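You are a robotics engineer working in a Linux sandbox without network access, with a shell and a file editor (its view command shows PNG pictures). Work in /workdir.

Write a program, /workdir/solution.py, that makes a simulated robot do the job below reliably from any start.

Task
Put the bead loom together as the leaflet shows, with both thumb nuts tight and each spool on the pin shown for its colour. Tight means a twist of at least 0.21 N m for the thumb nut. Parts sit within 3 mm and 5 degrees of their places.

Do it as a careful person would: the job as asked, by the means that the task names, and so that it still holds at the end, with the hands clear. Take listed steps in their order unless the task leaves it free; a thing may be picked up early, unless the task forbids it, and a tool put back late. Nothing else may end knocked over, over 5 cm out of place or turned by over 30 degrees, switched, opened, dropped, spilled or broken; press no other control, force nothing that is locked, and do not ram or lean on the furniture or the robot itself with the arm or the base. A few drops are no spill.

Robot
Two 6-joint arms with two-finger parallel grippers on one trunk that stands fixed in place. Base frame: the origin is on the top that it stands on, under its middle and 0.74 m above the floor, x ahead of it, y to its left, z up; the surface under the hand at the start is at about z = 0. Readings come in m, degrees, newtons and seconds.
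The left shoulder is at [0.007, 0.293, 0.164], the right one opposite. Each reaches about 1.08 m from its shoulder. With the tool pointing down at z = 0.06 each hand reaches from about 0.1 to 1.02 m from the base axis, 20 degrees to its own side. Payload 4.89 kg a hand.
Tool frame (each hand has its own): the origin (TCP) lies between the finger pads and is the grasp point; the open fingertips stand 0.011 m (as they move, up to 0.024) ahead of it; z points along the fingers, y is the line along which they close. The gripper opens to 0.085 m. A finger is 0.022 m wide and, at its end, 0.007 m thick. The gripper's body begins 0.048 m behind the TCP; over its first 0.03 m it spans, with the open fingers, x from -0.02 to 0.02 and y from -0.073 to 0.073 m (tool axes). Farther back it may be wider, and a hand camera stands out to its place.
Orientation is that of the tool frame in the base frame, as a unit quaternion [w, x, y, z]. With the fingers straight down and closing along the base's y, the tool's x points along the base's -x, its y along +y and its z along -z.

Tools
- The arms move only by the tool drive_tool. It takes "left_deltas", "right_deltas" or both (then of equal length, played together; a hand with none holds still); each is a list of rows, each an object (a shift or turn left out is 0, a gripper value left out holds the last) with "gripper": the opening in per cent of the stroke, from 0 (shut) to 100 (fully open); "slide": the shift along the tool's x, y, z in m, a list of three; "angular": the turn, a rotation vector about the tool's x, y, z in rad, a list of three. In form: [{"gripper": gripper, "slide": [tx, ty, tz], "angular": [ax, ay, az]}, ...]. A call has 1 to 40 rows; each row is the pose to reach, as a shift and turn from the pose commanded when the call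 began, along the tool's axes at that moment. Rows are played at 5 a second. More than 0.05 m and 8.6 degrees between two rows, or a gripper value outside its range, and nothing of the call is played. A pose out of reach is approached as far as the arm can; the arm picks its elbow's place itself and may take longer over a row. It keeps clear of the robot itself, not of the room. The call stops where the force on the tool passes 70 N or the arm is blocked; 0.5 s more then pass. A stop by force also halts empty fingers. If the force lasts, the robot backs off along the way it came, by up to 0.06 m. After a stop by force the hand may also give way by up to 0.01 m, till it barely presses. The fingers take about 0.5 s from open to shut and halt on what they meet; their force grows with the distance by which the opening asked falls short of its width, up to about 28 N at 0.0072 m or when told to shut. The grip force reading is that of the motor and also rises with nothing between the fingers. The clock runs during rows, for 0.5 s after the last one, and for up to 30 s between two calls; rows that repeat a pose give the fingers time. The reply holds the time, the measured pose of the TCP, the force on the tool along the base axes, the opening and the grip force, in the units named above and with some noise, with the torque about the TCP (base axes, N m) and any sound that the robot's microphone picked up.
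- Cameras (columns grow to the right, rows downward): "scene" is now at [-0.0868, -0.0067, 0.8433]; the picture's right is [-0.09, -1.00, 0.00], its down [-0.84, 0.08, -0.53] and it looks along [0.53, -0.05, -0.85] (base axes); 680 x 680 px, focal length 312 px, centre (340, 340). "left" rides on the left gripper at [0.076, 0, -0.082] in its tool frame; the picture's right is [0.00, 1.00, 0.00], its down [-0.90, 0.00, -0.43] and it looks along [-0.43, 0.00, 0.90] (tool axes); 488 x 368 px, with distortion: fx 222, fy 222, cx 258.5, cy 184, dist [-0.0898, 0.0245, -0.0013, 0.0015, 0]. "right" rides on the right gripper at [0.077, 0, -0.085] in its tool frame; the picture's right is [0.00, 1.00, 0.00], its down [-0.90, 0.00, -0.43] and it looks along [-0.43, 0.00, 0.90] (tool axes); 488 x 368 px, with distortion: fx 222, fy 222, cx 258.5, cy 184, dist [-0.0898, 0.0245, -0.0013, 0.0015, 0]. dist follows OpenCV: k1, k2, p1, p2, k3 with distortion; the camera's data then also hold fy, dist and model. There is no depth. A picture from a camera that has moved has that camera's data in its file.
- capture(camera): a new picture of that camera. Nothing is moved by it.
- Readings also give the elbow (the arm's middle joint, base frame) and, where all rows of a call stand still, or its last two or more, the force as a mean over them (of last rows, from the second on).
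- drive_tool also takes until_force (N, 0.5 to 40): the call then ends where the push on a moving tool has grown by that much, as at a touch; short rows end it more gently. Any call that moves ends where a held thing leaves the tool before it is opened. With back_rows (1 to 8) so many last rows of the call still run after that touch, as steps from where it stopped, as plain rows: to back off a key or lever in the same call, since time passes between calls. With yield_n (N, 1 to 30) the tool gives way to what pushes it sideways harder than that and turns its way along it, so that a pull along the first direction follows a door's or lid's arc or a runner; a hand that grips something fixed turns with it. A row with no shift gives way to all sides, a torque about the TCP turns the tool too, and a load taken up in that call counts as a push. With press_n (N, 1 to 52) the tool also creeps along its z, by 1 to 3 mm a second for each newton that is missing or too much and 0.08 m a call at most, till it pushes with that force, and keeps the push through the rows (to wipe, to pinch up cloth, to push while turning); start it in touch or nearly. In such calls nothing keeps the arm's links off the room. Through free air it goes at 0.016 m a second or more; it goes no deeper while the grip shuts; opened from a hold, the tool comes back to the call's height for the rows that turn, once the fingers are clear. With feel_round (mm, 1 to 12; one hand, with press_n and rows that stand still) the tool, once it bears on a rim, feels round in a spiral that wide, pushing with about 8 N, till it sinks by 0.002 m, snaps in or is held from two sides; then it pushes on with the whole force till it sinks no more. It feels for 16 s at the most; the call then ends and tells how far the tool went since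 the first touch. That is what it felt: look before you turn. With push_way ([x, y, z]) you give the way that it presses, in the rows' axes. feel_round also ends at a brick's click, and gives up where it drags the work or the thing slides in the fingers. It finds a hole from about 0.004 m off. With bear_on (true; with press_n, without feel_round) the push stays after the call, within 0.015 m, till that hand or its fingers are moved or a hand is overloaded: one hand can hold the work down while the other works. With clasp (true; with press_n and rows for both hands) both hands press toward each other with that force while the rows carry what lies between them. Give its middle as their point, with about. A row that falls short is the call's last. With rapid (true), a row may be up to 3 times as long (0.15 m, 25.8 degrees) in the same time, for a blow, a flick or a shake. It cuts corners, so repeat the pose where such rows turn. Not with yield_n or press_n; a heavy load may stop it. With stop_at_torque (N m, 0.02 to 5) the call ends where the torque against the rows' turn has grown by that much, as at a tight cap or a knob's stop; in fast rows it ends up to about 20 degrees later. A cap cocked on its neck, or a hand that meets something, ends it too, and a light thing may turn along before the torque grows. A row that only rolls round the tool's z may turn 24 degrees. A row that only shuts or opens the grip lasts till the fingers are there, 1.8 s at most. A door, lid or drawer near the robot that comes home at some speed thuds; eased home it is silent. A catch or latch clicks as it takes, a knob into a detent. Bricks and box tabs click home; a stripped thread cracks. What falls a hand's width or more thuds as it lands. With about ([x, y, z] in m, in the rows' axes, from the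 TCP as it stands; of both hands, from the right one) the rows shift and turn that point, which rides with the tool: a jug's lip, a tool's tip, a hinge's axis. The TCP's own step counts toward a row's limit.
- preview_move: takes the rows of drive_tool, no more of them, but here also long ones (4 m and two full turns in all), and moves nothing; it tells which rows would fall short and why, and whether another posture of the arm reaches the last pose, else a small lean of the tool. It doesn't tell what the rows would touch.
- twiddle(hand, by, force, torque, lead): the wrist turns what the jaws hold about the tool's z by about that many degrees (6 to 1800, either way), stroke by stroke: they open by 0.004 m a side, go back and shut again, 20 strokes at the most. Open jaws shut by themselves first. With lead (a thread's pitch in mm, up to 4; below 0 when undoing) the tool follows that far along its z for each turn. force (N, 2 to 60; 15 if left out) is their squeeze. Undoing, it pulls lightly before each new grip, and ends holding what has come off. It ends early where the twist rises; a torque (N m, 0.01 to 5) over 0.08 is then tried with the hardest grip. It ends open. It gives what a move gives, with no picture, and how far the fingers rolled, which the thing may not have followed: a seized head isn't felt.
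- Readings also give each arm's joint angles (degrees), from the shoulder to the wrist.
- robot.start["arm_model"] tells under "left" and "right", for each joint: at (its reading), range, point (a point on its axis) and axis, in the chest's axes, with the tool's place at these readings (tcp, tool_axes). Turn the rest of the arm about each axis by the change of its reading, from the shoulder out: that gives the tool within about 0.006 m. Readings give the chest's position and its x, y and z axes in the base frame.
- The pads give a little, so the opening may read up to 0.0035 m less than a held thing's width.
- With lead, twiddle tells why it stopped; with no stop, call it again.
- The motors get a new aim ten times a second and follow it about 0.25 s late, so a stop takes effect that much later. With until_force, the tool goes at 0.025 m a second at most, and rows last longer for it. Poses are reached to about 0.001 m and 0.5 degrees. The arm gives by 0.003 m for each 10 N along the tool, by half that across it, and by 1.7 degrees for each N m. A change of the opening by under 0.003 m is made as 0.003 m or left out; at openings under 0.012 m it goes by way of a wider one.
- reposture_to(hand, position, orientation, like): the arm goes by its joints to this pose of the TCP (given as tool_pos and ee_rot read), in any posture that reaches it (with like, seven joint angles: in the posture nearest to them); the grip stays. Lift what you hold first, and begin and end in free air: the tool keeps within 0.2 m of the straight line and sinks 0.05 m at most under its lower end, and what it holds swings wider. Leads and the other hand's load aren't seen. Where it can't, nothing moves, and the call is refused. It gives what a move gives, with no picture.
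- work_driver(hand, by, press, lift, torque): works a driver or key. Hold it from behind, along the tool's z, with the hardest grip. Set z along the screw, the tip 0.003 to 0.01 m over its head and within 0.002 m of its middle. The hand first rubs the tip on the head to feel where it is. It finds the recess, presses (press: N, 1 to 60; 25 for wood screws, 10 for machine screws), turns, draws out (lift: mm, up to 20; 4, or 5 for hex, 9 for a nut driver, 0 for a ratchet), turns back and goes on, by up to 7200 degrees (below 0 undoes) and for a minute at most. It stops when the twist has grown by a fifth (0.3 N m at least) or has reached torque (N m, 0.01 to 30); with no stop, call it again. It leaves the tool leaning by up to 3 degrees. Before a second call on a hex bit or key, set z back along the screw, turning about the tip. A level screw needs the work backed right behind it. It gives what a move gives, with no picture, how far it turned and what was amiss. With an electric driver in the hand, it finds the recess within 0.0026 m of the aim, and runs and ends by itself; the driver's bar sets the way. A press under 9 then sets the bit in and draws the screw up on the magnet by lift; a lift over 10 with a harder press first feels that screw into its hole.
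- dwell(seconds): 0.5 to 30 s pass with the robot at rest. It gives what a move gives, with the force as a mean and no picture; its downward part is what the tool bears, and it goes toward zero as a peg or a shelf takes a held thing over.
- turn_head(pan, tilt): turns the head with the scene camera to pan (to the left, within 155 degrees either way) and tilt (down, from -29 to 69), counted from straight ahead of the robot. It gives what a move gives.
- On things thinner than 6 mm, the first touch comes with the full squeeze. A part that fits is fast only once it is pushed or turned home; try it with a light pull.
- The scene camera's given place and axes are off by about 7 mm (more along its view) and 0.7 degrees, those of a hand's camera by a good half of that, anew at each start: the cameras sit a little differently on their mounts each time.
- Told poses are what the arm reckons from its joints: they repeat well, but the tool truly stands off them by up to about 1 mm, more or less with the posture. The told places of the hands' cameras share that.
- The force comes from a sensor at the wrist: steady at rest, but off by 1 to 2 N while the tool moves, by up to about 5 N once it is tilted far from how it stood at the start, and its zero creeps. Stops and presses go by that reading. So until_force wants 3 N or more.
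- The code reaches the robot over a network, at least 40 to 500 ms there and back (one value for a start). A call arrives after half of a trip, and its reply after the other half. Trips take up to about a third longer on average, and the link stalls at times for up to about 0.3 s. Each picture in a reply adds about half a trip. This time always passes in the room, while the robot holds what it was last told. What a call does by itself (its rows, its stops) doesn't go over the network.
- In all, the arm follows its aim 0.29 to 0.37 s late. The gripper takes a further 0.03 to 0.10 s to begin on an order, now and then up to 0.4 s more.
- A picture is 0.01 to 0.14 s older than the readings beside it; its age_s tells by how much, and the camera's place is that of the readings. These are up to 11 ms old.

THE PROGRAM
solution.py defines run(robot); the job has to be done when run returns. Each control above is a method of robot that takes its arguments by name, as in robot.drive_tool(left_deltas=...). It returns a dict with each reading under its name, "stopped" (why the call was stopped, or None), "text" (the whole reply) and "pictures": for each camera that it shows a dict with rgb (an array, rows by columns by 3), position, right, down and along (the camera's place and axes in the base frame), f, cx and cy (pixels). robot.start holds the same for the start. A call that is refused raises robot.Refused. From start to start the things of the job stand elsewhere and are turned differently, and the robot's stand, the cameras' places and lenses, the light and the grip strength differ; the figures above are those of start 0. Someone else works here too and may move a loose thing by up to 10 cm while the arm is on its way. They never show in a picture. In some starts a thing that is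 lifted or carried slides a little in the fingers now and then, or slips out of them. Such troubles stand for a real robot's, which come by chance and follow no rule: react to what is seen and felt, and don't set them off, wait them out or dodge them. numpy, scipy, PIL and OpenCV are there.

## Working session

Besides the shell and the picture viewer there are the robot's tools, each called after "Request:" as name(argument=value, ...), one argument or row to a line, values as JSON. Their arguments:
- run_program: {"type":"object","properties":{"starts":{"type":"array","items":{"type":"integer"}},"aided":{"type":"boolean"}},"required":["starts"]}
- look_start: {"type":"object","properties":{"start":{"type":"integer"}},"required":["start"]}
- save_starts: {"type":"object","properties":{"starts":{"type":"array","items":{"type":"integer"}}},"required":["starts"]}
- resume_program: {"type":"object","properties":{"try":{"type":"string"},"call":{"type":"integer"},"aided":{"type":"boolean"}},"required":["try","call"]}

Start 0 reads:
clock: 0.0
left_tool_pos: [0.5571, 0.0678, 0.3448]
left_ee_rot: [0.0, 0.0, 1.0, 0.0]
left_contact_force: [0.0, 0.0, 0.0]
left_torque: [0.0, 0.0, 0.0]
left_opening: 0.0853
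left_grasp_force: 0.0
left_joint angles: [22.6, 14.0, 0.0, 74.5, 88.5, 90.0, 22.7]
left_elbow: [0.1518, 0.3739, 0.5761]
right_tool_pos: [0.4904, -0.4824, 0.3392]
right_ee_rot: [0.001, -0.001, 1.0, 0.0]
right_contact_force: [0.0, 0.0, 0.0]
right_torque: [0.0, 0.0, 0.0]
right_opening: 0.0853
right_grasp_force: 0.2
right_joint angles: [-26.2, -10.7, 0.0, 100.7, 90.1, 90.0, -26.3]
right_elbow: [-0.0069, -0.379, 0.5821]
chest position: [0.0001, 0.0002, 0.1641]
chest axes: [[1.0, 0.0004, 0.0], [-0.0004, 1.0, 0.0], [0.0, 0.0, 1.0]]
head pan, tilt: [-5.2, 57.7]
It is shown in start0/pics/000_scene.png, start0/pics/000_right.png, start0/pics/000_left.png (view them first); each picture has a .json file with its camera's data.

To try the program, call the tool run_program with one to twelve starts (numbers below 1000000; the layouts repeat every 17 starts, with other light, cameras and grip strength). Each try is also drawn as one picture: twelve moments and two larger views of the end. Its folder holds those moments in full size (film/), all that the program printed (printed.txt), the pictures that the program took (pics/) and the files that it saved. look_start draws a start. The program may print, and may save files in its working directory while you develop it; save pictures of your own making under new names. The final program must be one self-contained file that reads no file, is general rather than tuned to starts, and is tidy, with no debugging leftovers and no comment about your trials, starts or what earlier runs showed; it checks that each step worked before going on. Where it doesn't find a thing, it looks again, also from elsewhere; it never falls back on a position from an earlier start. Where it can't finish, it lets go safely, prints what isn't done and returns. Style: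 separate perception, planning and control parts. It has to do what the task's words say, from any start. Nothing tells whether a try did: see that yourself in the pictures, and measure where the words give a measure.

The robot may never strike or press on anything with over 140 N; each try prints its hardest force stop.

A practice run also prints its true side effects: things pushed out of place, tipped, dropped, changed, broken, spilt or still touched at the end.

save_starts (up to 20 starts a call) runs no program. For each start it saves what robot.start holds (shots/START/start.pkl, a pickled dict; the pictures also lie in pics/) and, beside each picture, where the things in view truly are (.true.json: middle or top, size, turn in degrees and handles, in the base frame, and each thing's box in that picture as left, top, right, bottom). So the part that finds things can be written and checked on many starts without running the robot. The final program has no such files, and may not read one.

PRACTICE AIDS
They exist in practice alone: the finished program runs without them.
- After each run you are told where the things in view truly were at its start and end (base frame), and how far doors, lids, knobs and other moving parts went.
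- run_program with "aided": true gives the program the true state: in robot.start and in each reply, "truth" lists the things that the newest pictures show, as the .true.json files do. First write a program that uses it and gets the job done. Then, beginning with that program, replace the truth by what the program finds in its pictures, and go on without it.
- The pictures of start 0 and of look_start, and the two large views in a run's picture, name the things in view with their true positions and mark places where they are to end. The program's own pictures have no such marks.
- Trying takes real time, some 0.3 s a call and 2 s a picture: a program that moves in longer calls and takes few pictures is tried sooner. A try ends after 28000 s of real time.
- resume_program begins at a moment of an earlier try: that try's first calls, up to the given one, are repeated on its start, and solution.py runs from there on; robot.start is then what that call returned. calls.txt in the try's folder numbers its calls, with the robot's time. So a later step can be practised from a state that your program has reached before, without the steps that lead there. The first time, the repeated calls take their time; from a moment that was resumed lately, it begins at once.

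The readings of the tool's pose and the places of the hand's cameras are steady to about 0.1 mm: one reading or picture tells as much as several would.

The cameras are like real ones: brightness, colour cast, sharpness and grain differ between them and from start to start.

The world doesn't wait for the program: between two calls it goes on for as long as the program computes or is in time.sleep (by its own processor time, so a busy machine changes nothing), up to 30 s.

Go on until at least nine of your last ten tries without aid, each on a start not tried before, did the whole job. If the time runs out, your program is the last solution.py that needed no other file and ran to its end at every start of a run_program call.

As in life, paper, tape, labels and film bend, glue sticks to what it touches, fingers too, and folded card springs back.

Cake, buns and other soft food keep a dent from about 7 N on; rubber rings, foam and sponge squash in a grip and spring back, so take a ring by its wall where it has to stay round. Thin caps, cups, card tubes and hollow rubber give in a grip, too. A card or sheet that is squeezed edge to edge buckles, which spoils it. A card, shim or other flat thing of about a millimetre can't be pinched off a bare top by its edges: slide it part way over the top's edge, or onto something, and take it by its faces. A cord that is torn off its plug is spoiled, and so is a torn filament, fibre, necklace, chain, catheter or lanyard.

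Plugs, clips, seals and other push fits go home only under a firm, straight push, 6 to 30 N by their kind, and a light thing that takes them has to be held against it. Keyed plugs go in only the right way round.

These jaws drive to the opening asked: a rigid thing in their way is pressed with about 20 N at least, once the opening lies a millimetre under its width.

```bash
cd /workdir; ls -laR . | head -50; for f in start0/pics/*.json; do echo $f; cat $f; echo; done; nproc; free -g; python3 -V; pip list 2>/dev/null | head -60
```

```text
.:
total 16
drwxr-xr-x  4 agent agent 4096 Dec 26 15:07 .
drwxr-xr-x 22 root  root  4096 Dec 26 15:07 ..
drwxr-xr-x  2 agent agent 4096 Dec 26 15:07 pics
drwxr-xr-x  3 agent agent 4096 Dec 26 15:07 start0

./pics:
total 8
drwxr-xr-x 2 agent agent 4096 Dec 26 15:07 .
drwxr-xr-x 4 agent agent 4096 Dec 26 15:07 ..

./start0:
total 12
drwxr-xr-x 3 agent agent 4096 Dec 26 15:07 .
drwxr-xr-x 4 agent agent 4096 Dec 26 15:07 ..
drwxr-xr-x 2 agent agent 4096 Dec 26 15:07 pics

./start0/pics:
total 1156
drwxr-xr-x 2 agent agent   4096 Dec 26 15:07 .
drwxr-xr-x 3 agent agent   4096 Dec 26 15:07 ..
-rw-r--r-- 1 agent agent    272 Jan  1  1970 000_left.json
-rw-r--r-- 1 agent agent 247960 Jan  1  1970 000_left.png
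-rw-r--r-- 1 agent agent    274 Jan  1  1970 000_right.json
-rw-r--r-- 1 agent agent 276007 Jan  1  1970 000_right.png
-rw-r--r-- 1 agent agent    201 Jan  1  1970 000_scene.json
-rw-r--r-- 1 agent agent 633591 Jan  1  1970 000_scene.png
start0/pics/000_left.json
{"position": [0.4819, 0.0673, 0.4274], "right": [-0.0005, 1.0, 0.0007], "down": [0.903, 0.0002, 0.4296], "along": [0.4296, 0.0008, -0.903], "f": 222.0, "cx": 258.5, "cy": 184.0, "fy": 222.0, "dist": [-0.0898, 0.0245, -0.0013, 0.0015, 0], "model": "radial", "age_s": 0.049}
start0/pics/000_right.json
{"position": [0.4137, -0.4828, 0.4245], "right": [-0.0011, 1.0, 0.0003], "down": [0.9024, 0.001, 0.4308], "along": [0.4308, 0.0008, -0.9024], "f": 222.0, "cx": 258.5, "cy": 184.0, "fy": 222.0, "dist": [-0.0898, 0.0245, -0.0013, 0.0015, 0], "model": "radial", "age_s": 0.026}
start0/pics/000_scene.json
{"position": [-0.0868, -0.0067, 0.8433], "right": [-0.0906, -0.9959, 0.0], "down": [-0.8419, 0.0766, -0.5341], "along": [0.5319, -0.0484, -0.8454], "f": 311.7, "cx": 340.0, "cy": 340.0, "age_s": 0.025}
2
               total        used        free      shared  buff/cache   available
Mem:               3           0           3           0           0           3
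Swap:              0           0           0
Python 3.13.15
```

View /workdir/start0/pics/000_scene.png

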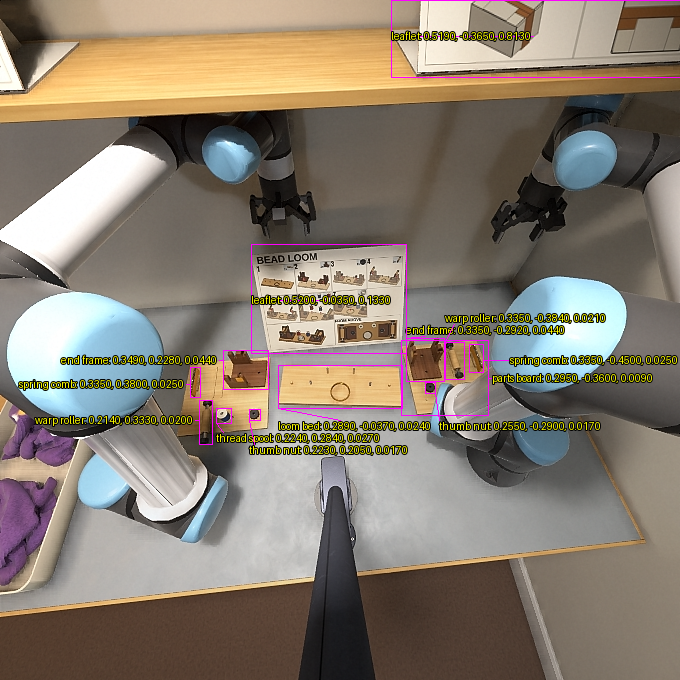

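View /workdir/start0/pics/000_right.png

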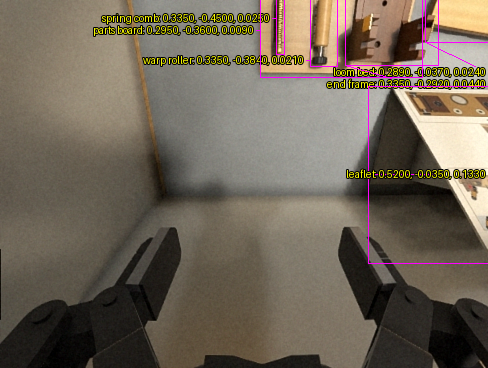

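View /workdir/start0/pics/000_left.png

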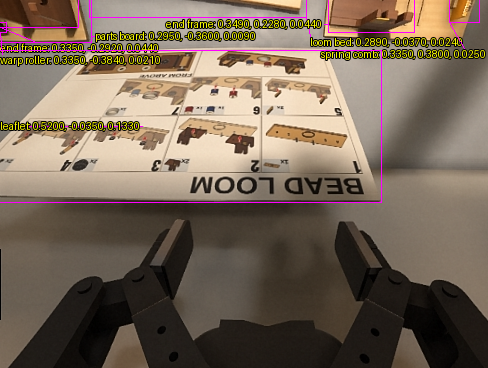

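Request:
save_starts(
  starts=[0,1,2,3,4,5,6,7,8,9,10,11,12,13,14,15,16],
)

```text
shots/0: start.pkl, pics/000_scene.true.json, pics/000_right.true.json, pics/000_left.true.json
shots/1: start.pkl, pics/000_scene.true.json, pics/000_right.true.json, pics/000_left.true.json
shots/2: start.pkl, pics/000_scene.true.json, pics/000_right.true.json, pics/000_left.true.json
shots/3: start.pkl, pics/000_scene.true.json, pics/000_right.true.json, pics/000_left.true.json
shots/4: start.pkl, pics/000_scene.true.json, pics/000_right.true.json, pics/000_left.true.json
shots/5: start.pkl, pics/000_scene.true.json, pics/000_right.true.json, pics/000_left.true.json
shots/6: start.pkl, pics/000_scene.true.json, pics/000_right.true.json, pics/000_left.true.json
shots/7: start.pkl, pics/000_scene.true.json, pics/000_right.true.json, pics/000_left.true.json
shots/8: start.pkl, pics/000_scene.true.json, pics/000_right.true.json, pics/000_left.true.json
shots/9: start.pkl, pics/000_scene.true.json, pics/000_right.true.json, pics/000_left.true.json
shots/10: start.pkl, pics/000_scene.true.json, pics/000_right.true.json, pics/000_left.true.json
shots/11: start.pkl, pics/000_scene.true.json, pics/000_right.true.json, pics/000_left.true.json
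shots/12: start.pkl, pics/000_scene.true.json, pics/000_right.true.json, pics/000_left.true.json
shots/13: start.pkl, pics/000_scene.true.json, pics/000_right.true.json, pics/000_left.true.json
shots/14: start.pkl, pics/000_scene.true.json, pics/000_right.true.json, pics/000_left.true.json
shots/15: start.pkl, pics/000_scene.true.json, pics/000_right.true.json, pics/000_left.true.json
shots/16: start.pkl, pics/000_scene.true.json, pics/000_right.true.json, pics/000_left.true.json
```

```bash
cd /workdir; python3 -c "
import cv2, numpy, scipy, PIL
print(cv2.__version__, numpy.__version__, scipy.__version__, PIL.__version__)
try:
    import matplotlib; print('mpl')
except Exception as e: print(e)
"; ls; ls shots shots/0 shots/0/pics; cat shots/0/pics/*scene.true.json
```

```text
4.12.0 2.3.5 1.16.1 12.3.0
No module named 'matplotlib'
pics
shots
start0
shots:
0
1
10
11
12
13
14
15
16
2
3
4
5
6
7
8
9

shots/0:
pics
start.pkl

shots/0/pics:
000_left.json
000_left.png
000_left.true.json
000_right.json
000_right.png
000_right.true.json
000_scene.json
000_scene.png
000_scene.true.json
{"time_s": 0.0, "things": [{"name": "loom bed", "centre": [0.289, -0.037, 0.024], "size": [0.344, 0.12, 0.048], "yaw": -97.0, "tilt": 0, "foot_top_z": [0.0, 0.048], "box": [278, 365, 402, 408]}, {"name": "end frame", "centre": [0.349, 0.228, 0.044], "size": [0.1, 0.088, 0.07], "yaw": 87.0, "tilt": 0, "foot_top_z": [0.009, 0.079], "box": [223, 350, 268, 389]}, {"name": "warp roller", "centre": [0.214, 0.333, 0.02], "size": [0.024, 0.114, 0.024], "yaw": 92.0, "tilt": 1, "foot_top_z": [0.008, 0.033], "box": [199, 400, 212, 444]}, {"name": "spring comb", "centre": [0.335, 0.38, 0.025], "size": [0.006, 0.083, 0.031], "yaw": -90.0, "tilt": 0, "foot_top_z": [0.009, 0.04], "box": [190, 367, 200, 397]}, {"name":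 "thread spool", "centre": [0.224, 0.284, 0.027], "size": [0.027, 0.026, 0.036], "yaw": -96.0, "tilt": 0, "foot_top_z": [0.009, 0.045], "box": [216, 408, 231, 423]}, {"name": "end frame", "centre": [0.335, -0.292, 0.044], "size": [0.1, 0.088, 0.07], "yaw": 0.0, "tilt": 0, "foot_top_z": [0.009, 0.079], "box": [406, 338, 444, 381]}, {"name": "warp roller", "centre": [0.335, -0.384, 0.021], "size": [0.024, 0.114, 0.024], "yaw": -90.0, "tilt": 5, "foot_top_z": [0.008, 0.034], "box": [445, 342, 464, 379]}, {"name": "spring comb", "centre": [0.335, -0.45, 0.025], "size": [0.006, 0.083, 0.031], "yaw": -90.0, "tilt": 0, "foot_top_z": [0.009, 0.04], "box": [469, 344, 483, 372]}, {"name": "thumb nut", "centre": [0.223, 0.205, 0.017], "size": [0.028, 0.028, 0.016], "yaw": 90.0, "tilt": 0, "foot_top_z": [0.009, 0.025], "box": [249, 409, 260, 420]}, {"name": "thumb nut", "centre": [0.255, -0.29, 0.017], "size": [0.028, 0.028, 0.016], "yaw": 90.0, "tilt": 0, "foot_top_z": [0.009, 0.025], "box": [425, 382, 435, 393]}, {"name": "leaflet", "centre": [0.52, -0.035, 0.133], "size": [0.42, 0.193, 0.265], "yaw": -90.0, "tilt": 0, "foot_top_z": [0.0, 0.265], "box": [251, 244, 406, 353]}, {"name": "parts board", "centre": [0.295, -0.36, 0.009], "size": [0.24, 0.22, 0.017], "yaw": -90.0, "tilt": 0, "foot_top_z": [0.0, 0.017], "box": [401, 340, 488, 415]}, {"name": "leaflet", "centre": [0.519, -0.365, 0.813], "size": [0.42, 0.193, 0.265], "yaw": -90.0, "tilt": 0, "foot_top_z": [0.68, 0.945], "box": [391, 0, 680, 77]}]}
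```

```bash
cd /workdir; python3 -c "
import json,pickle,numpy as np,cv2
ims=[]
for s in range(17):
    d=pickle.load(open(f'shots/{s}/start.pkl','rb'))
    print('==',s, 'L',d['left_tool_pos'],d['left_ee_rot'],'R',d['right_tool_pos'],d['right_ee_rot'],d.get('head pan, tilt'), d['pictures']['scene']['position'])
    seen={}
    for c in ['scene','left','right']:
        for t in json.load(open(f'shots/{s}/pics/000_{c}.true.json'))['things']:
            seen[(t['name'],tuple(t['centre']))]=t
    for k in sorted(seen):
        t=seen[k]; print('  ',t['name'],t['centre'],t['size'],t['yaw'],t['tilt'], {a:b for a,b in t.items() if a not in ('name','centre','size','yaw','tilt','foot_top_z','box')})
    ims.append(cv2.imread(f'shots/{s}/pics/000_scene.png'))
for k in range(0,17,6):
    g=ims[k:k+6]
    while len(g)<6: g.append(ims[0]*0)
    cv2.imwrite(f'pics/m{k}.png',np.vstack([np.hstack(g[:3]),np.hstack(g[3:])]))
d=pickle.load(open('shots/0/start.pkl','rb'))
for k,v in d.items():
    if k!='pictures': print(k,v)
print({k:(v if k!='rgb' else v.shape) for k,v in d['pictures']['left'].items()})
"
```

```text
== 0 L [0.5571, 0.0678, 0.3448] [0.0, 0.0, 1.0, 0.0] R [0.4904, -0.4824, 0.3392] [0.001, -0.001, 1.0, 0.0] [-5.2, 57.7] [-0.0868 -0.0067  0.8433]
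   end frame [0.335, -0.292, 0.044] [0.1, 0.088, 0.07] 0.0 0 {}
   end frame [0.349, 0.228, 0.044] [0.1, 0.088, 0.07] 87.0 0 {}
   leaflet [0.519, -0.365, 0.813] [0.42, 0.193, 0.265] -90.0 0 {}
   leaflet [0.52, -0.035, 0.133] [0.42, 0.193, 0.265] -90.0 0 {}
   loom bed [0.289, -0.037, 0.024] [0.344, 0.12, 0.048] -97.0 0 {}
   parts board [0.295, -0.36, 0.009] [0.24, 0.22, 0.017] -90.0 0 {}
   spring comb [0.335, -0.45, 0.025] [0.006, 0.083, 0.031] -90.0 0 {}
   spring comb [0.335, 0.38, 0.025] [0.006, 0.083, 0.031] -90.0 0 {}
   thread spool [0.224, 0.284, 0.027] [0.027, 0.026, 0.036] -96.0 0 {}
   thumb nut [0.223, 0.205, 0.017] [0.028, 0.028, 0.016] 90.0 0 {}
   thumb nut [0.255, -0.29, 0.017] [0.028, 0.028, 0.016] 90.0 0 {}
   warp roller [0.214, 0.333, 0.02] [0.024, 0.114, 0.024] 92.0 1 {}
   warp roller [0.335, -0.384, 0.021] [0.024, 0.114, 0.024] -90.0 5 {}
== 1 L [0.4741, 0.0316, 0.2594] [0.001, -0.001, 1.0, 0.0] R [0.472, -0.4567, 0.3457] [0.0, 0.0, 1.0, 0.0] None [-0.0395  0.8063  0.5514]
   bead dish [0.229, -0.422, 0.019] [0.048, 0.048, 0.02] -90.0 0 {}
   end frame [0.335, -0.292, 0.044] [0.1, 0.088, 0.07] 0.0 0 {}
   end frame [0.335, 0.222, 0.044] [0.1, 0.088, 0.07] 0.0 0 {}
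   leaflet [0.525, -0.035, 0.133] [0.42, 0.193, 0.265] -90.0 0 {}
   loom bed [0.222, -0.025, 0.024] [0.344, 0.12, 0.048] -82.0 0 {}
   parts board [0.295, -0.36, 0.009] [0.24, 0.22, 0.017] -90.0 0 {}
   parts board [0.295, 0.29, 0.009] [0.24, 0.22, 0.017] -90.0 0 {}
   spring comb [0.335, -0.45, 0.025] [0.006, 0.083, 0.031] -90.0 0 {}
   spring comb [0.335, 0.38, 0.025] [0.006, 0.083, 0.031] -90.0 0 {}
   thread spool [0.243, 0.338, 0.027] [0.027, 0.026, 0.036] -112.0 0 {}
   thread spool [0.25, -0.321, 0.027] [0.027, 0.026, 0.036] -50.0 0 {}
   thumb nut [0.202, -0.264, 0.017] [0.028, 0.028, 0.016] 121.0 0 {}
   thumb nut [0.251, 0.201, 0.017] [0.028, 0.028, 0.016] 166.0 0 {}
   warp roller [0.335, -0.384, 0.021] [0.024, 0.114, 0.024] -90.0 5 {}
   warp roller [0.335, 0.314, 0.021] [0.024, 0.114, 0.024] -90.0 5 {}
== 2 L [0.5504, 0.1107, 0.26] [0.001, -0.001, 1.0, 0.0] R [0.4681, -0.3087, 0.3296] [0.001, 0.0, 1.0, 0.001] [-2.1, 60.2] [-0.0897 -0.0026  0.8402]
   bead dish [0.279, -0.372, 0.019] [0.048, 0.048, 0.02] -90.0 0 {}
   end frame [0.385, -0.242, 0.044] [0.1, 0.088, 0.07] 0.0 0 {}
   end frame [0.385, 0.272, 0.044] [0.1, 0.088, 0.07] 0.0 0 {}
   leaflet [0.569, -0.315, 0.813] [0.42, 0.193, 0.265] -90.0 0 {}
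   leaflet [0.577, 0.009, 0.133] [0.42, 0.193, 0.265] -89.0 0 {}
   loom bed [0.27, 0.01, 0.024] [0.344, 0.12, 0.048] -110.0 0 {}
   parts board [0.345, -0.31, 0.009] [0.24, 0.22, 0.017] -90.0 0 {}
   parts board [0.345, 0.34, 0.009] [0.24, 0.22, 0.017] -90.0 0 {}
   spring comb [0.385, -0.4, 0.025] [0.006, 0.083, 0.031] -90.0 0 {}
   spring comb [0.385, 0.43, 0.025] [0.006, 0.083, 0.031] -90.0 0 {}
   thread spool [0.261, -0.311, 0.027] [0.027, 0.026, 0.036] 119.0 0 {}
   thread spool [0.264, 0.275, 0.027] [0.027, 0.026, 0.036] -75.0 0 {}
   thumb nut [0.279, 0.38, 0.017] [0.028, 0.028, 0.016] 75.0 0 {}
   thumb nut [0.298, -0.213, 0.017] [0.028, 0.028, 0.016] 21.0 0 {}
   warp roller [0.385, -0.334, 0.021] [0.024, 0.114, 0.024] -90.0 5 {}
   warp roller [0.385, 0.364, 0.021] [0.024, 0.114, 0.024] -90.0 5 {}
== 3 L [0.5422, 0.1436, 0.3114] [0.0, -0.001, 1.0, 0.0] R [0.5132, -0.3824, 0.2906] [0.0, -0.001, 1.0, -0.001] None [-0.0187 -0.0268  1.0531]
   bead dish [0.265, -0.383, 0.019] [0.048, 0.048, 0.02] -93.0 0 {}
   end frame [0.378, -0.26, 0.044] [0.1, 0.088, 0.07] -3.0 0 {}
   end frame [0.406, 0.291, 0.044] [0.1, 0.088, 0.07] -99.0 0 {}
   leaflet [0.575, -0.024, 0.133] [0.42, 0.193, 0.265] -91.0 0 {}
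   loom bed [0.281, 0.016, 0.024] [0.344, 0.12, 0.048] -53.0 0 {}
   parts board [0.334, -0.325, 0.009] [0.24, 0.22, 0.017] -93.0 0 {}
   parts board [0.345, 0.34, 0.009] [0.24, 0.22, 0.017] -90.0 0 {}
   spring comb [0.369, -0.417, 0.025] [0.006, 0.083, 0.031] -93.0 0 {}
   spring comb [0.385, 0.43, 0.025] [0.006, 0.083, 0.031] -90.0 0 {}
   thread spool [0.243, 0.317, 0.027] [0.027, 0.026, 0.036] -55.0 0 {}
   thread spool [0.263, -0.296, 0.027] [0.027, 0.026, 0.036] -93.0 0 {}
   thumb nut [0.267, -0.236, 0.017] [0.028, 0.028, 0.016] 87.0 0 {}
   thumb nut [0.309, 0.228, 0.017] [0.028, 0.028, 0.016] 32.0 0 {}
   warp roller [0.242, 0.389, 0.02] [0.024, 0.114, 0.024] -60.0 10 {}
   warp roller [0.373, -0.351, 0.021] [0.024, 0.114, 0.024] -93.0 5 {}
== 4 L [0.495, 0.2649, 0.2538] [0.001, 0.0, 1.0, 0.001] R [0.4967, -0.2612, 0.2573] [0.0, 0.001, 1.0, 0.0] [7.7, 66.2] [-0.098   0.0084  0.8333]
   bead dish [0.179, -0.322, 0.019] [0.048, 0.048, 0.02] -90.0 0 {}
   end frame [0.285, -0.192, 0.044] [0.1, 0.088, 0.07] 0.0 0 {}
   end frame [0.286, 0.322, 0.044] [0.1, 0.088, 0.07] 0.0 0 {}
   leaflet [0.47, 0.065, 0.133] [0.42, 0.193, 0.265] -90.0 0 {}
   loom bed [0.171, 0.065, 0.024] [0.344, 0.12, 0.048] 104.0 0 {}
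   parts board [0.245, -0.26, 0.009] [0.24, 0.22, 0.017] -90.0 0 {}
   parts board [0.246, 0.39, 0.009] [0.24, 0.22, 0.017] -90.0 0 {}
   spring comb [0.285, -0.35, 0.025] [0.006, 0.083, 0.031] -90.0 0 {}
   spring comb [0.286, 0.48, 0.025] [0.006, 0.083, 0.031] -90.0 0 {}
   thread spool [0.16, -0.225, 0.027] [0.027, 0.026, 0.036] -72.0 0 {}
   thumb nut [0.191, -0.16, 0.017] [0.028, 0.028, 0.016] -55.0 0 {}
   thumb nut [0.312, 0.198, 0.008] [0.028, 0.028, 0.016] 123.0 0 {}
   warp roller [0.285, -0.284, 0.021] [0.024, 0.114, 0.024] -90.0 5 {}
   warp roller [0.286, 0.414, 0.021] [0.024, 0.114, 0.024] -90.0 6 {}
== 5 L [0.5528, 0.0926, 0.2603] [0.0, 0.0, 1.0, 0.0] R [0.6555, -0.4244, 0.2547] [0.001, 0.0, 1.0, 0.0] None [0.0441 0.1389 1.044 ]
   bead dish [0.329, -0.422, 0.019] [0.048, 0.048, 0.02] -90.0 0 {}
   end frame [0.435, -0.292, 0.044] [0.1, 0.088, 0.07] 0.0 0 {}
   end frame [0.445, 0.226, 0.044] [0.1, 0.088, 0.07] 56.0 0 {}
   leaflet [0.62, -0.035, 0.133] [0.42, 0.193, 0.265] -90.0 0 {}
   loom bed [0.33, -0.045, 0.024] [0.344, 0.12, 0.048] -86.0 0 {}
   parts board [0.395, -0.36, 0.009] [0.24, 0.22, 0.017] -90.0 0 {}
   parts board [0.395, 0.29, 0.009] [0.24, 0.22, 0.017] -90.0 0 {}
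   spring comb [0.435, -0.45, 0.025] [0.006, 0.083, 0.031] -90.0 0 {}
   spring comb [0.435, 0.38, 0.025] [0.006, 0.083, 0.031] -90.0 0 {}
   thread spool [0.347, -0.356, 0.027] [0.027, 0.026, 0.036] 86.0 0 {}
   thread spool [0.476, 0.115, 0.018] [0.027, 0.026, 0.036] -26.0 0 {}
   thumb nut [0.306, -0.279, 0.017] [0.028, 0.028, 0.016] 86.0 0 {}
   thumb nut [0.342, 0.201, 0.017] [0.028, 0.028, 0.016] 135.0 0 {}
   warp roller [0.342, 0.302, 0.021] [0.024, 0.114, 0.024] -12.0 0 {}
   warp roller [0.435, -0.384, 0.021] [0.024, 0.114, 0.024] -90.0 5 {}
== 6 L [0.5609, 0.0053, 0.3028] [0.0, 0.0, 1.0, 0.0] R [0.5286, -0.5317, 0.242] [0.001, 0.0, 1.0, 0.0] [-2.9, 63.3] [-0.0936 -0.0035  0.8365]
   end frame [0.335, 0.222, 0.044] [0.1, 0.088, 0.07] 0.0 0 {}
   end frame [0.359, -0.281, 0.044] [0.1, 0.088, 0.07] -81.0 0 {}
   leaflet [0.529, -0.032, 0.133] [0.42, 0.193, 0.265] -89.0 0 {}
   loom bed [0.268, -0.026, 0.024] [0.344, 0.12, 0.048] -94.0 0 {}
   parts board [0.295, -0.36, 0.009] [0.24, 0.22, 0.017] -90.0 0 {}
   spring comb [0.335, -0.45, 0.025] [0.006, 0.083, 0.031] -90.0 0 {}
   spring comb [0.335, 0.38, 0.025] [0.006, 0.083, 0.031] -90.0 0 {}
   thread spool [0.191, 0.357, 0.027] [0.027, 0.026, 0.036] 172.0 0 {}
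   thumb nut [0.196, 0.263, 0.017] [0.028, 0.028, 0.016] 167.0 0 {}
   thumb nut [0.207, -0.242, 0.017] [0.028, 0.028, 0.016] -127.0 0 {}
   warp roller [0.335, -0.384, 0.021] [0.024, 0.114, 0.024] -90.0 5 {}
   warp roller [0.335, 0.314, 0.021] [0.024, 0.114, 0.024] -90.0 5 {}
== 7 L [0.4731, -0.0399, 0.2513] [0.0, 0.0, 1.0, 0.0] R [0.5131, -0.2818, 0.2718] [0.0, 0.0, 1.0, 0.0] [-1.6, 63.5] [-0.0939 -0.0019  0.8364]
   bead dish [0.18, -0.422, 0.019] [0.048, 0.048, 0.02] -90.0 0 {}
   end frame [0.285, 0.222, 0.044] [0.1, 0.088, 0.07] 0.0 0 {}
   end frame [0.286, -0.292, 0.044] [0.1, 0.088, 0.07] 0.0 0 {}
   leaflet [0.481, -0.022, 0.133] [0.42, 0.193, 0.265] -90.0 0 {}
   loom bed [0.232, -0.035, 0.024] [0.344, 0.12, 0.048] -87.0 0 {}
   parts board [0.246, -0.36, 0.009] [0.24, 0.22, 0.017] -90.0 0 {}
   spring comb [0.286, -0.45, 0.025] [0.006, 0.083, 0.031] -90.0 0 {}
   spring comb [0.286, 0.38, 0.025] [0.006, 0.083, 0.031] -90.0 0 {}
   thread spool [0.18, 0.324, 0.027] [0.027, 0.026, 0.036] 76.0 0 {}
   thread spool [0.196, -0.359, 0.027] [0.027, 0.026, 0.036] -113.0 0 {}
   thumb nut [0.15, 0.256, 0.017] [0.028, 0.028, 0.016] 135.0 0 {}
   thumb nut [0.188, -0.287, 0.017] [0.028, 0.028, 0.016] -178.0 0 {}
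   warp roller [0.285, 0.314, 0.021] [0.024, 0.114, 0.024] -90.0 5 {}
   warp roller [0.322, -0.425, 0.02] [0.024, 0.114, 0.024] 94.0 117 {}
== 8 L [0.4732, -0.0387, 0.2918] [-0.001, 0.0, 1.0, 0.0] R [0.1772, -0.6609, 0.2968] [0.0, 0.0, 1.0, 0.0] None [-1.2298  1.2518  1.0907]
   bead dish [0.273, -0.46, 0.019] [0.048, 0.048, 0.02] 76.0 0 {}
   end frame [0.383, 0.182, 0.044] [0.1, 0.088, 0.07] 1.0 0 {}
   end frame [0.385, -0.342, 0.044] [0.1, 0.088, 0.07] 0.0 0 {}
   leaflet [0.574, -0.079, 0.133] [0.42, 0.193, 0.265] -90.0 0 {}
   loom bed [0.281, -0.074, 0.024] [0.344, 0.12, 0.048] -89.0 0 {}
   parts board [0.341, 0.249, 0.009] [0.24, 0.22, 0.017] -89.0 0 {}
   parts board [0.345, -0.41, 0.009] [0.24, 0.22, 0.017] -90.0 0 {}
   spring comb [0.38, 0.34, 0.025] [0.006, 0.083, 0.031] -89.0 0 {}
   spring comb [0.385, -0.5, 0.025] [0.006, 0.083, 0.031] -90.0 0 {}
   thread spool [0.3, -0.403, 0.027] [0.027, 0.026, 0.036] -101.0 0 {}
   thread spool [0.308, 0.313, 0.027] [0.027, 0.026, 0.036] 3.0 0 {}
   thumb nut [0.42, 0.071, 0.008] [0.028, 0.028, 0.016] 79.0 0 {}
   warp roller [0.273, 0.272, 0.02] [0.024, 0.114, 0.024] 89.0 1 {}
   warp roller [0.385, -0.434, 0.021] [0.024, 0.114, 0.024] -90.0 5 {}
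== 9 L [0.539, 0.1558, 0.3346] [0.0, 0.0, 1.0, 0.0] R [0.5617, -0.3136, 0.2918] [0.001, -0.001, 1.0, 0.0] None [-0.085  -0.0711  1.046 ]
   bead dish [0.227, -0.333, 0.019] [0.048, 0.048, 0.02] -87.0 0 {}
   end frame [0.335, 0.322, 0.044] [0.1, 0.088, 0.07] 0.0 0 {}
   end frame [0.372, -0.215, 0.044] [0.1, 0.088, 0.07] -172.0 0 {}
   leaflet [0.52, 0.065, 0.133] [0.42, 0.193, 0.265] -90.0 0 {}
   loom bed [0.27, 0.053, 0.024] [0.344, 0.12, 0.048] -84.0 0 {}
   parts board [0.289, -0.268, 0.009] [0.24, 0.22, 0.017] -87.0 0 {}
   spring comb [0.335, -0.355, 0.025] [0.006, 0.083, 0.031] -87.0 0 {}
   spring comb [0.335, 0.48, 0.025] [0.006, 0.083, 0.031] -90.0 0 {}
   thread spool [0.23, 0.421, 0.027] [0.027, 0.026, 0.036] 160.0 0 {}
   thread spool [0.381, -0.072, 0.018] [0.027, 0.026, 0.036] 48.0 0 {}
   thumb nut [0.225, -0.195, 0.017] [0.028, 0.028, 0.016] -61.0 0 {}
   thumb nut [0.228, 0.331, 0.017] [0.028, 0.028, 0.016] -103.0 0 {}
   warp roller [0.331, -0.289, 0.021] [0.024, 0.114, 0.024] -87.0 5 {}
   warp roller [0.335, 0.414, 0.021] [0.024, 0.114, 0.024] -90.0 5 {}
== 10 L [0.5585, -0.0514, 0.3097] [0.0, 0.0, 1.0, 0.0] R [0.5291, -0.513, 0.2548] [0.0, -0.001, 1.0, 0.0] None [ 0.0534 -0.2889  1.0494]
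   bead dish [0.329, -0.472, 0.019] [0.048, 0.048, 0.02] -90.0 0 {}
   end frame [0.423, 0.173, 0.044] [0.1, 0.088, 0.07] 169.0 0 {}
   end frame [0.435, -0.342, 0.044] [0.1, 0.088, 0.07] 0.0 0 {}
   leaflet [0.621, -0.036, 0.133] [0.42, 0.193, 0.265] -91.0 0 {}
   loom bed [0.321, -0.095, 0.024] [0.344, 0.12, 0.048] 94.0 0 {}
   parts board [0.395, -0.41, 0.009] [0.24, 0.22, 0.017] -90.0 0 {}
   spring comb [0.431, 0.329, 0.025] [0.006, 0.083, 0.031] -89.0 0 {}
   spring comb [0.435, -0.5, 0.025] [0.006, 0.083, 0.031] -90.0 0 {}
   thread spool [0.346, 0.307, 0.027] [0.027, 0.026, 0.036] 49.0 0 {}
   thread spool [0.357, -0.381, 0.027] [0.027, 0.026, 0.036] 79.0 0 {}
   thumb nut [0.313, 0.246, 0.017] [0.028, 0.028, 0.016] 6.0 0 {}
   thumb nut [0.349, -0.322, 0.017] [0.028, 0.028, 0.016] 111.0 0 {}
   warp roller [0.432, 0.263, 0.021] [0.024, 0.114, 0.024] -89.0 5 {}
   warp roller [0.438, -0.47, 0.021] [0.024, 0.114, 0.024] -87.0 0 {}
== 11 L [0.4745, 0.0057, 0.2871] [0.0, 0.0, 1.0, 0.0] R [0.5493, -0.5592, 0.2954] [0.001, 0.0, 1.0, 0.0] [-9.3, 68.8] [-0.1019 -0.0096  0.8306]
   end frame [0.335, -0.292, 0.044] [0.1, 0.088, 0.07] 0.0 0 {}
   end frame [0.341, 0.237, 0.044] [0.1, 0.088, 0.07] -65.0 0 {}
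   leaflet [0.524, -0.067, 0.133] [0.42, 0.193, 0.265] -88.0 0 {}
   loom bed [0.237, -0.039, 0.024] [0.344, 0.12, 0.048] -94.0 0 {}
   parts board [0.295, -0.36, 0.009] [0.24, 0.22, 0.017] -90.0 0 {}
   parts board [0.295, 0.29, 0.009] [0.24, 0.22, 0.017] -90.0 0 {}
   spring comb [0.335, -0.45, 0.025] [0.006, 0.083, 0.031] -90.0 0 {}
   spring comb [0.335, 0.38, 0.025] [0.006, 0.083, 0.031] -90.0 0 {}
   thread spool [0.347, 0.124, 0.018] [0.027, 0.026, 0.036] 129.0 0 {}
   thumb nut [0.195, 0.213, 0.017] [0.028, 0.028, 0.016] -156.0 0 {}
   thumb nut [0.223, -0.275, 0.017] [0.028, 0.028, 0.016] 90.0 0 {}
   warp roller [0.194, 0.356, 0.02] [0.024, 0.114, 0.024] 55.0 10 {}
   warp roller [0.335, -0.384, 0.021] [0.024, 0.114, 0.024] -90.0 5 {}
== 12 L [0.4746, -0.0088, 0.2983] [0.0, 0.0, 1.0, 0.0] R [0.4585, -0.4055, 0.3233] [-0.001, -0.001, 1.0, -0.001] None [-0.0124 -0.0961  1.0704]
   bead dish [0.205, -0.422, 0.019] [0.048, 0.048, 0.02] -3.0 0 {}
   end frame [0.301, 0.216, 0.044] [0.1, 0.088, 0.07] 176.0 0 {}
   end frame [0.335, -0.292, 0.044] [0.1, 0.088, 0.07] 0.0 0 {}
   leaflet [0.519, -0.365, 0.813] [0.42, 0.193, 0.265] -90.0 0 {}
   leaflet [0.526, -0.053, 0.133] [0.42, 0.193, 0.265] -90.0 0 {}
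   loom bed [0.255, -0.024, 0.024] [0.344, 0.12, 0.048] 103.0 0 {}
   parts board [0.295, -0.36, 0.009] [0.24, 0.22, 0.017] -90.0 0 {}
   spring comb [0.335, -0.45, 0.025] [0.006, 0.083, 0.031] -90.0 0 {}
   spring comb [0.335, 0.38, 0.025] [0.006, 0.083, 0.031] -90.0 0 {}
   thread spool [0.209, 0.216, 0.027] [0.027, 0.026, 0.036] 157.0 0 {}
   thread spool [0.236, -0.35, 0.027] [0.027, 0.026, 0.036] 70.0 0 {}
   thumb nut [0.206, -0.232, 0.013] [0.028, 0.028, 0.016] -34.0 61 {}
   thumb nut [0.243, 0.348, 0.017] [0.028, 0.028, 0.016] -124.0 0 {}
   warp roller [0.335, -0.384, 0.021] [0.024, 0.114, 0.024] -90.0 5 {}
   warp roller [0.335, 0.314, 0.021] [0.024, 0.114, 0.024] -90.0 5 {}
== 13 L [0.5609, -0.0055, 0.3153] [0.0, 0.0, 1.0, 0.001] R [0.517, -0.4748, 0.2945] [0.0, 0.0, 1.0, 0.0] [-2.5, 62.3] [-0.0923 -0.003   0.8377]
   end frame [0.332, -0.284, 0.044] [0.1, 0.088, 0.07] -1.0 0 {}
   end frame [0.335, 0.222, 0.044] [0.1, 0.088, 0.07] 0.0 0 {}
   leaflet [0.529, -0.066, 0.133] [0.42, 0.193, 0.265] -90.0 0 {}
   loom bed [0.244, -0.024, 0.024] [0.344, 0.12, 0.048] -91.0 0 {}
   parts board [0.291, -0.351, 0.009] [0.24, 0.22, 0.017] -91.0 0 {}
   spring comb [0.329, -0.442, 0.025] [0.006, 0.083, 0.031] -91.0 0 {}
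   spring comb [0.335, 0.38, 0.025] [0.006, 0.083, 0.031] -90.0 0 {}
   thread spool [0.2, 0.362, 0.027] [0.027, 0.026, 0.036] 125.0 0 {}
   thumb nut [0.198, 0.281, 0.017] [0.028, 0.028, 0.016] -88.0 0 {}
   thumb nut [0.221, -0.265, 0.017] [0.028, 0.028, 0.016] 89.0 0 {}
   warp roller [0.331, -0.376, 0.021] [0.024, 0.114, 0.024] -91.0 5 {}
   warp roller [0.335, 0.314, 0.021] [0.024, 0.114, 0.024] -90.0 5 {}
== 14 L [0.5605, -0.0186, 0.3351] [0.0, 0.0, 1.0, 0.0] R [0.1606, -0.6723, 0.343] [0.0, 0.0, 1.0, 0.0] [-8.5, 63.8] [-0.095  -0.0098  0.8359]
   bead dish [0.211, -0.469, 0.019] [0.048, 0.048, 0.02] -94.0 0 {}
   end frame [0.327, -0.347, 0.044] [0.1, 0.088, 0.07] -4.0 0 {}
   end frame [0.335, 0.172, 0.044] [0.1, 0.088, 0.07] 0.0 0 {}
   leaflet [0.523, -0.085, 0.133] [0.42, 0.193, 0.265] -88.0 0 {}
   loom bed [0.254, -0.082, 0.024] [0.344, 0.12, 0.048] -93.0 0 {}
   parts board [0.281, -0.412, 0.009] [0.24, 0.22, 0.017] -94.0 0 {}
   spring comb [0.314, -0.505, 0.025] [0.006, 0.083, 0.031] -94.0 0 {}
   spring comb [0.335, 0.33, 0.025] [0.006, 0.083, 0.031] -90.0 0 {}
   thread spool [0.194, 0.217, 0.027] [0.027, 0.026, 0.036] -17.0 0 {}
   thread spool [0.239, -0.368, 0.027] [0.027, 0.026, 0.036] 51.0 0 {}
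   thumb nut [0.205, -0.299, 0.017] [0.028, 0.028, 0.016] 164.0 0 {}
   thumb nut [0.218, 0.266, 0.017] [0.028, 0.028, 0.016] 32.0 0 {}
   warp roller [0.32, -0.439, 0.021] [0.024, 0.114, 0.024] -94.0 5 {}
   warp roller [0.335, 0.264, 0.021] [0.024, 0.114, 0.024] -90.0 5 {}
== 15 L [0.5599, -0.0391, 0.3049] [0.0, -0.001, 1.0, 0.0] R [0.1456, -0.6627, 0.3032] [0.0, 0.0, 1.0, 0.001] [-7.8, 64.7] [-0.096  -0.0089  0.8349]
   bead dish [0.229, -0.472, 0.019] [0.048, 0.048, 0.02] -90.0 0 {}
   end frame [0.335, -0.342, 0.044] [0.1, 0.088, 0.07] 0.0 0 {}
   end frame [0.335, 0.172, 0.044] [0.1, 0.088, 0.07] 0.0 0 {}
   leaflet [0.526, -0.1, 0.133] [0.42, 0.193, 0.265] -89.0 0 {}
   loom bed [0.24, -0.103, 0.024] [0.344, 0.12, 0.048] -130.0 0 {}
   parts board [0.295, -0.41, 0.009] [0.24, 0.22, 0.017] -90.0 0 {}
   spring comb [0.335, -0.5, 0.025] [0.006, 0.083, 0.031] -90.0 0 {}
   spring comb [0.335, 0.33, 0.025] [0.006, 0.083, 0.031] -90.0 0 {}
   thread spool [0.242, -0.387, 0.027] [0.027, 0.026, 0.036] -23.0 0 {}
   thread spool [0.247, 0.086, 0.013] [0.027, 0.026, 0.036] -6.0 90 {}
   thumb nut [0.202, -0.319, 0.017] [0.028, 0.028, 0.016] 58.0 0 {}
   thumb nut [0.227, 0.282, 0.017] [0.028, 0.028, 0.016] 75.0 0 {}
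   warp roller [0.335, -0.434, 0.021] [0.024, 0.114, 0.024] -90.0 5 {}
   warp roller [0.335, 0.264, 0.021] [0.024, 0.114, 0.024] -90.0 5 {}
== 16 L [0.556, 0.0763, 0.2912] [0.001, -0.001, 1.0, 0.0] R [0.4882, -0.2762, 0.2636] [0.0, 0.0, 1.0, 0.0] None [-0.5316  1.2455  1.0066]
   bead dish [0.229, -0.372, 0.019] [0.048, 0.048, 0.02] -90.0 0 {}
   end frame [0.335, -0.242, 0.044] [0.1, 0.088, 0.07] 0.0 0 {}
   end frame [0.335, 0.272, 0.044] [0.1, 0.088, 0.07] 0.0 0 {}
   leaflet [0.525, 0.015, 0.133] [0.42, 0.193, 0.265] -90.0 0 {}
   loom bed [0.235, 0.021, 0.024] [0.344, 0.12, 0.048] -84.0 0 {}
   parts board [0.295, -0.31, 0.009] [0.24, 0.22, 0.017] -90.0 0 {}
   spring comb [0.335, -0.4, 0.025] [0.006, 0.083, 0.031] -90.0 0 {}
   spring comb [0.335, 0.43, 0.025] [0.006, 0.083, 0.031] -90.0 0 {}
   thread spool [0.24, -0.288, 0.027] [0.027, 0.026, 0.036] -135.0 0 {}
   thread spool [0.372, 0.145, 0.018] [0.027, 0.026, 0.036] 57.0 0 {}
   thumb nut [0.23, -0.205, 0.017] [0.028, 0.028, 0.016] -53.0 0 {}
   thumb nut [0.239, 0.313, 0.017] [0.028, 0.028, 0.016] 1.0 0 {}
   warp roller [0.335, -0.334, 0.021] [0.024, 0.114, 0.024] -90.0 5 {}
   warp roller [0.335, 0.364, 0.021] [0.024, 0.114, 0.024] -90.0 5 {}
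stopped None
text clock: 0.0
left_tool_pos: [0.5571, 0.0678, 0.3448]
left_ee_rot: [0.0, 0.0, 1.0, 0.0]
left_contact_force: [0.0, 0.0, 0.0]
left_torque: [0.0, 0.0, 0.0]
left_opening: 0.0853
left_grasp_force: 0.0
left_joint angles: [22.6, 14.0, 0.0, 74.5, 88.5, 90.0, 22.7]
left_elbow: [0.1518, 0.3739, 0.5761]
right_tool_pos: [0.4904, -0.4824, 0.3392]
right_ee_rot: [0.001, -0.001, 1.0, 0.0]
right_contact_force: [0.0, 0.0, 0.0]
right_torque: [0.0, 0.0, 0.0]
right_opening: 0.0853
right_grasp_force: 0.2
right_joint angles: [-26.2, -10.7, 0.0, 100.7, 90.1, 90.0, -26.3]
right_elbow: [-0.0069, -0.379, 0.5821]
chest position: [0.0001, 0.0002, 0.1641]
chest axes: [[1.0, 0.0004, 0.0], [-0.0004, 1.0, 0.0], [0.0, 0.0, 1.0]]
head pan, tilt: [-5.2, 57.7]
clock 0.0
left_tool_pos [0.5571, 0.0678, 0.3448]
left_ee_rot [0.0, 0.0, 1.0, 0.0]
left_contact_force [0.0, 0.0, 0.0]
left_torque [0.0, 0.0, 0.0]
left_opening 0.0853
left_grasp_force 0.0
left_joint angles [22.6, 14.0, 0.0, 74.5, 88.5, 90.0, 22.7]
left_elbow [0.1518, 0.3739, 0.5761]
right_tool_pos [0.4904, -0.4824, 0.3392]
right_ee_rot [0.001, -0.001, 1.0, 0.0]
right_contact_force [0.0, 0.0, 0.0]
right_torque [0.0, 0.0, 0.0]
right_opening 0.0853
right_grasp_force 0.2
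right_joint angles [-26.2, -10.7, 0.0, 100.7, 90.1, 90.0, -26.3]
right_elbow [-0.0069, -0.379, 0.5821]
chest position [0.0001, 0.0002, 0.1641]
chest axes [[1.0, 0.0004, 0.0], [-0.0004, 1.0, 0.0], [0.0, 0.0, 1.0]]
head pan, tilt [-5.2, 57.7]
arm_model {'left': {'at': [22.65, 13.98, 0.0, 74.49, 88.46, 90.01, 22.67], 'range': [[-170.0, 170.0], [-95.0, 112.0], [0.0, 0.0], [2.0, 164.0], [-66.0, 273.0], [-170.0, 170.0], [-175.0, 175.0]], 'point': [[0.06, 0.42, 0.0], [0.0069, 0.2926, 0.0], [0.0069, 0.2926, 0.0], [0.1521, 0.374, 0.4124], [0.5137, 0.2231, 0.4229], [0.4648, 0.1059, 0.4229], [0.5571, 0.0674, 0.3229]], 'axis': [[0.0, 0.0, -1.0], [0.385, 0.9229, 0.0], [0.0, 0.0, 0.0], [0.385, 0.9229, 0.0], [-0.385, -0.9229, 0.0], [0.9229, -0.385, -0.0002], [0.0001, -0.0002, 1.0]], 'slides': [False, False, False, False, False, False, False], 'tcp': [0.5571, 0.0675, 0.1809], 'tool_axes': [[-1.0, -0.0004, 0.0001], [-0.0004, 1.0, 0.0002], [-0.0001, 0.0002, -1.0]]}, 'right': {'at': [-26.24, -10.68, 0.0, 100.74, 90.12, 89.98, -26.3], 'range': [[-170.0, 170.0], [-95.0, 112.0], [0.0, 0.0], [2.0, 164.0], [-66.0, 273.0], [-170.0, 170.0], [-175.0, 175.0]], 'point': [[0.06, -0.42, 0.0], [0.121, -0.2962, 0.0], [0.121, -0.2962, 0.0], [-0.0076, -0.3789, 0.4177], [0.344, -0.5522, 0.4173], [0.4002, -0.4383, 0.4173], [0.49, -0.4825, 0.3174]], 'axis': [[0.0, 0.0, 1.0], [0.4422, 0.8969, 0.0], [0.0, 0.0, 0.0], [0.4422, 0.8969, 0.0], [-0.4422, -0.8969, 0.0], [-0.8969, 0.4422, -0.0011], [0.0011, -0.0001, -1.0]], 'slides': [False, False, False, False, False, False, False], 'tcp': [0.4902, -0.4826, 0.1753], 'tool_axes': [[-1.0, -0.0011, -0.0011], [-0.0011, 1.0, -0.0001], [0.0011, -0.0001, -1.0]]}}
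{'position': array([0.4819, 0.0673, 0.4274]), 'right': array([-5.e-04,  1.e+00,  7.e-04]), 'down': array([9.030e-01, 2.000e-04, 4.296e-01]), 'along': array([ 4.296e-01,  8.000e-04, -9.030e-01]), 'f': 222.0, 'cx': 258.5, 'cy': 184.0, 'fy': 222.0, 'dist': array([-0.0898,  0.0245, -0.0013,  0.0015,  0.    ]), 'model': 'radial', 'age_s': 0.049, 'rgb': (368, 488, 3)}
```

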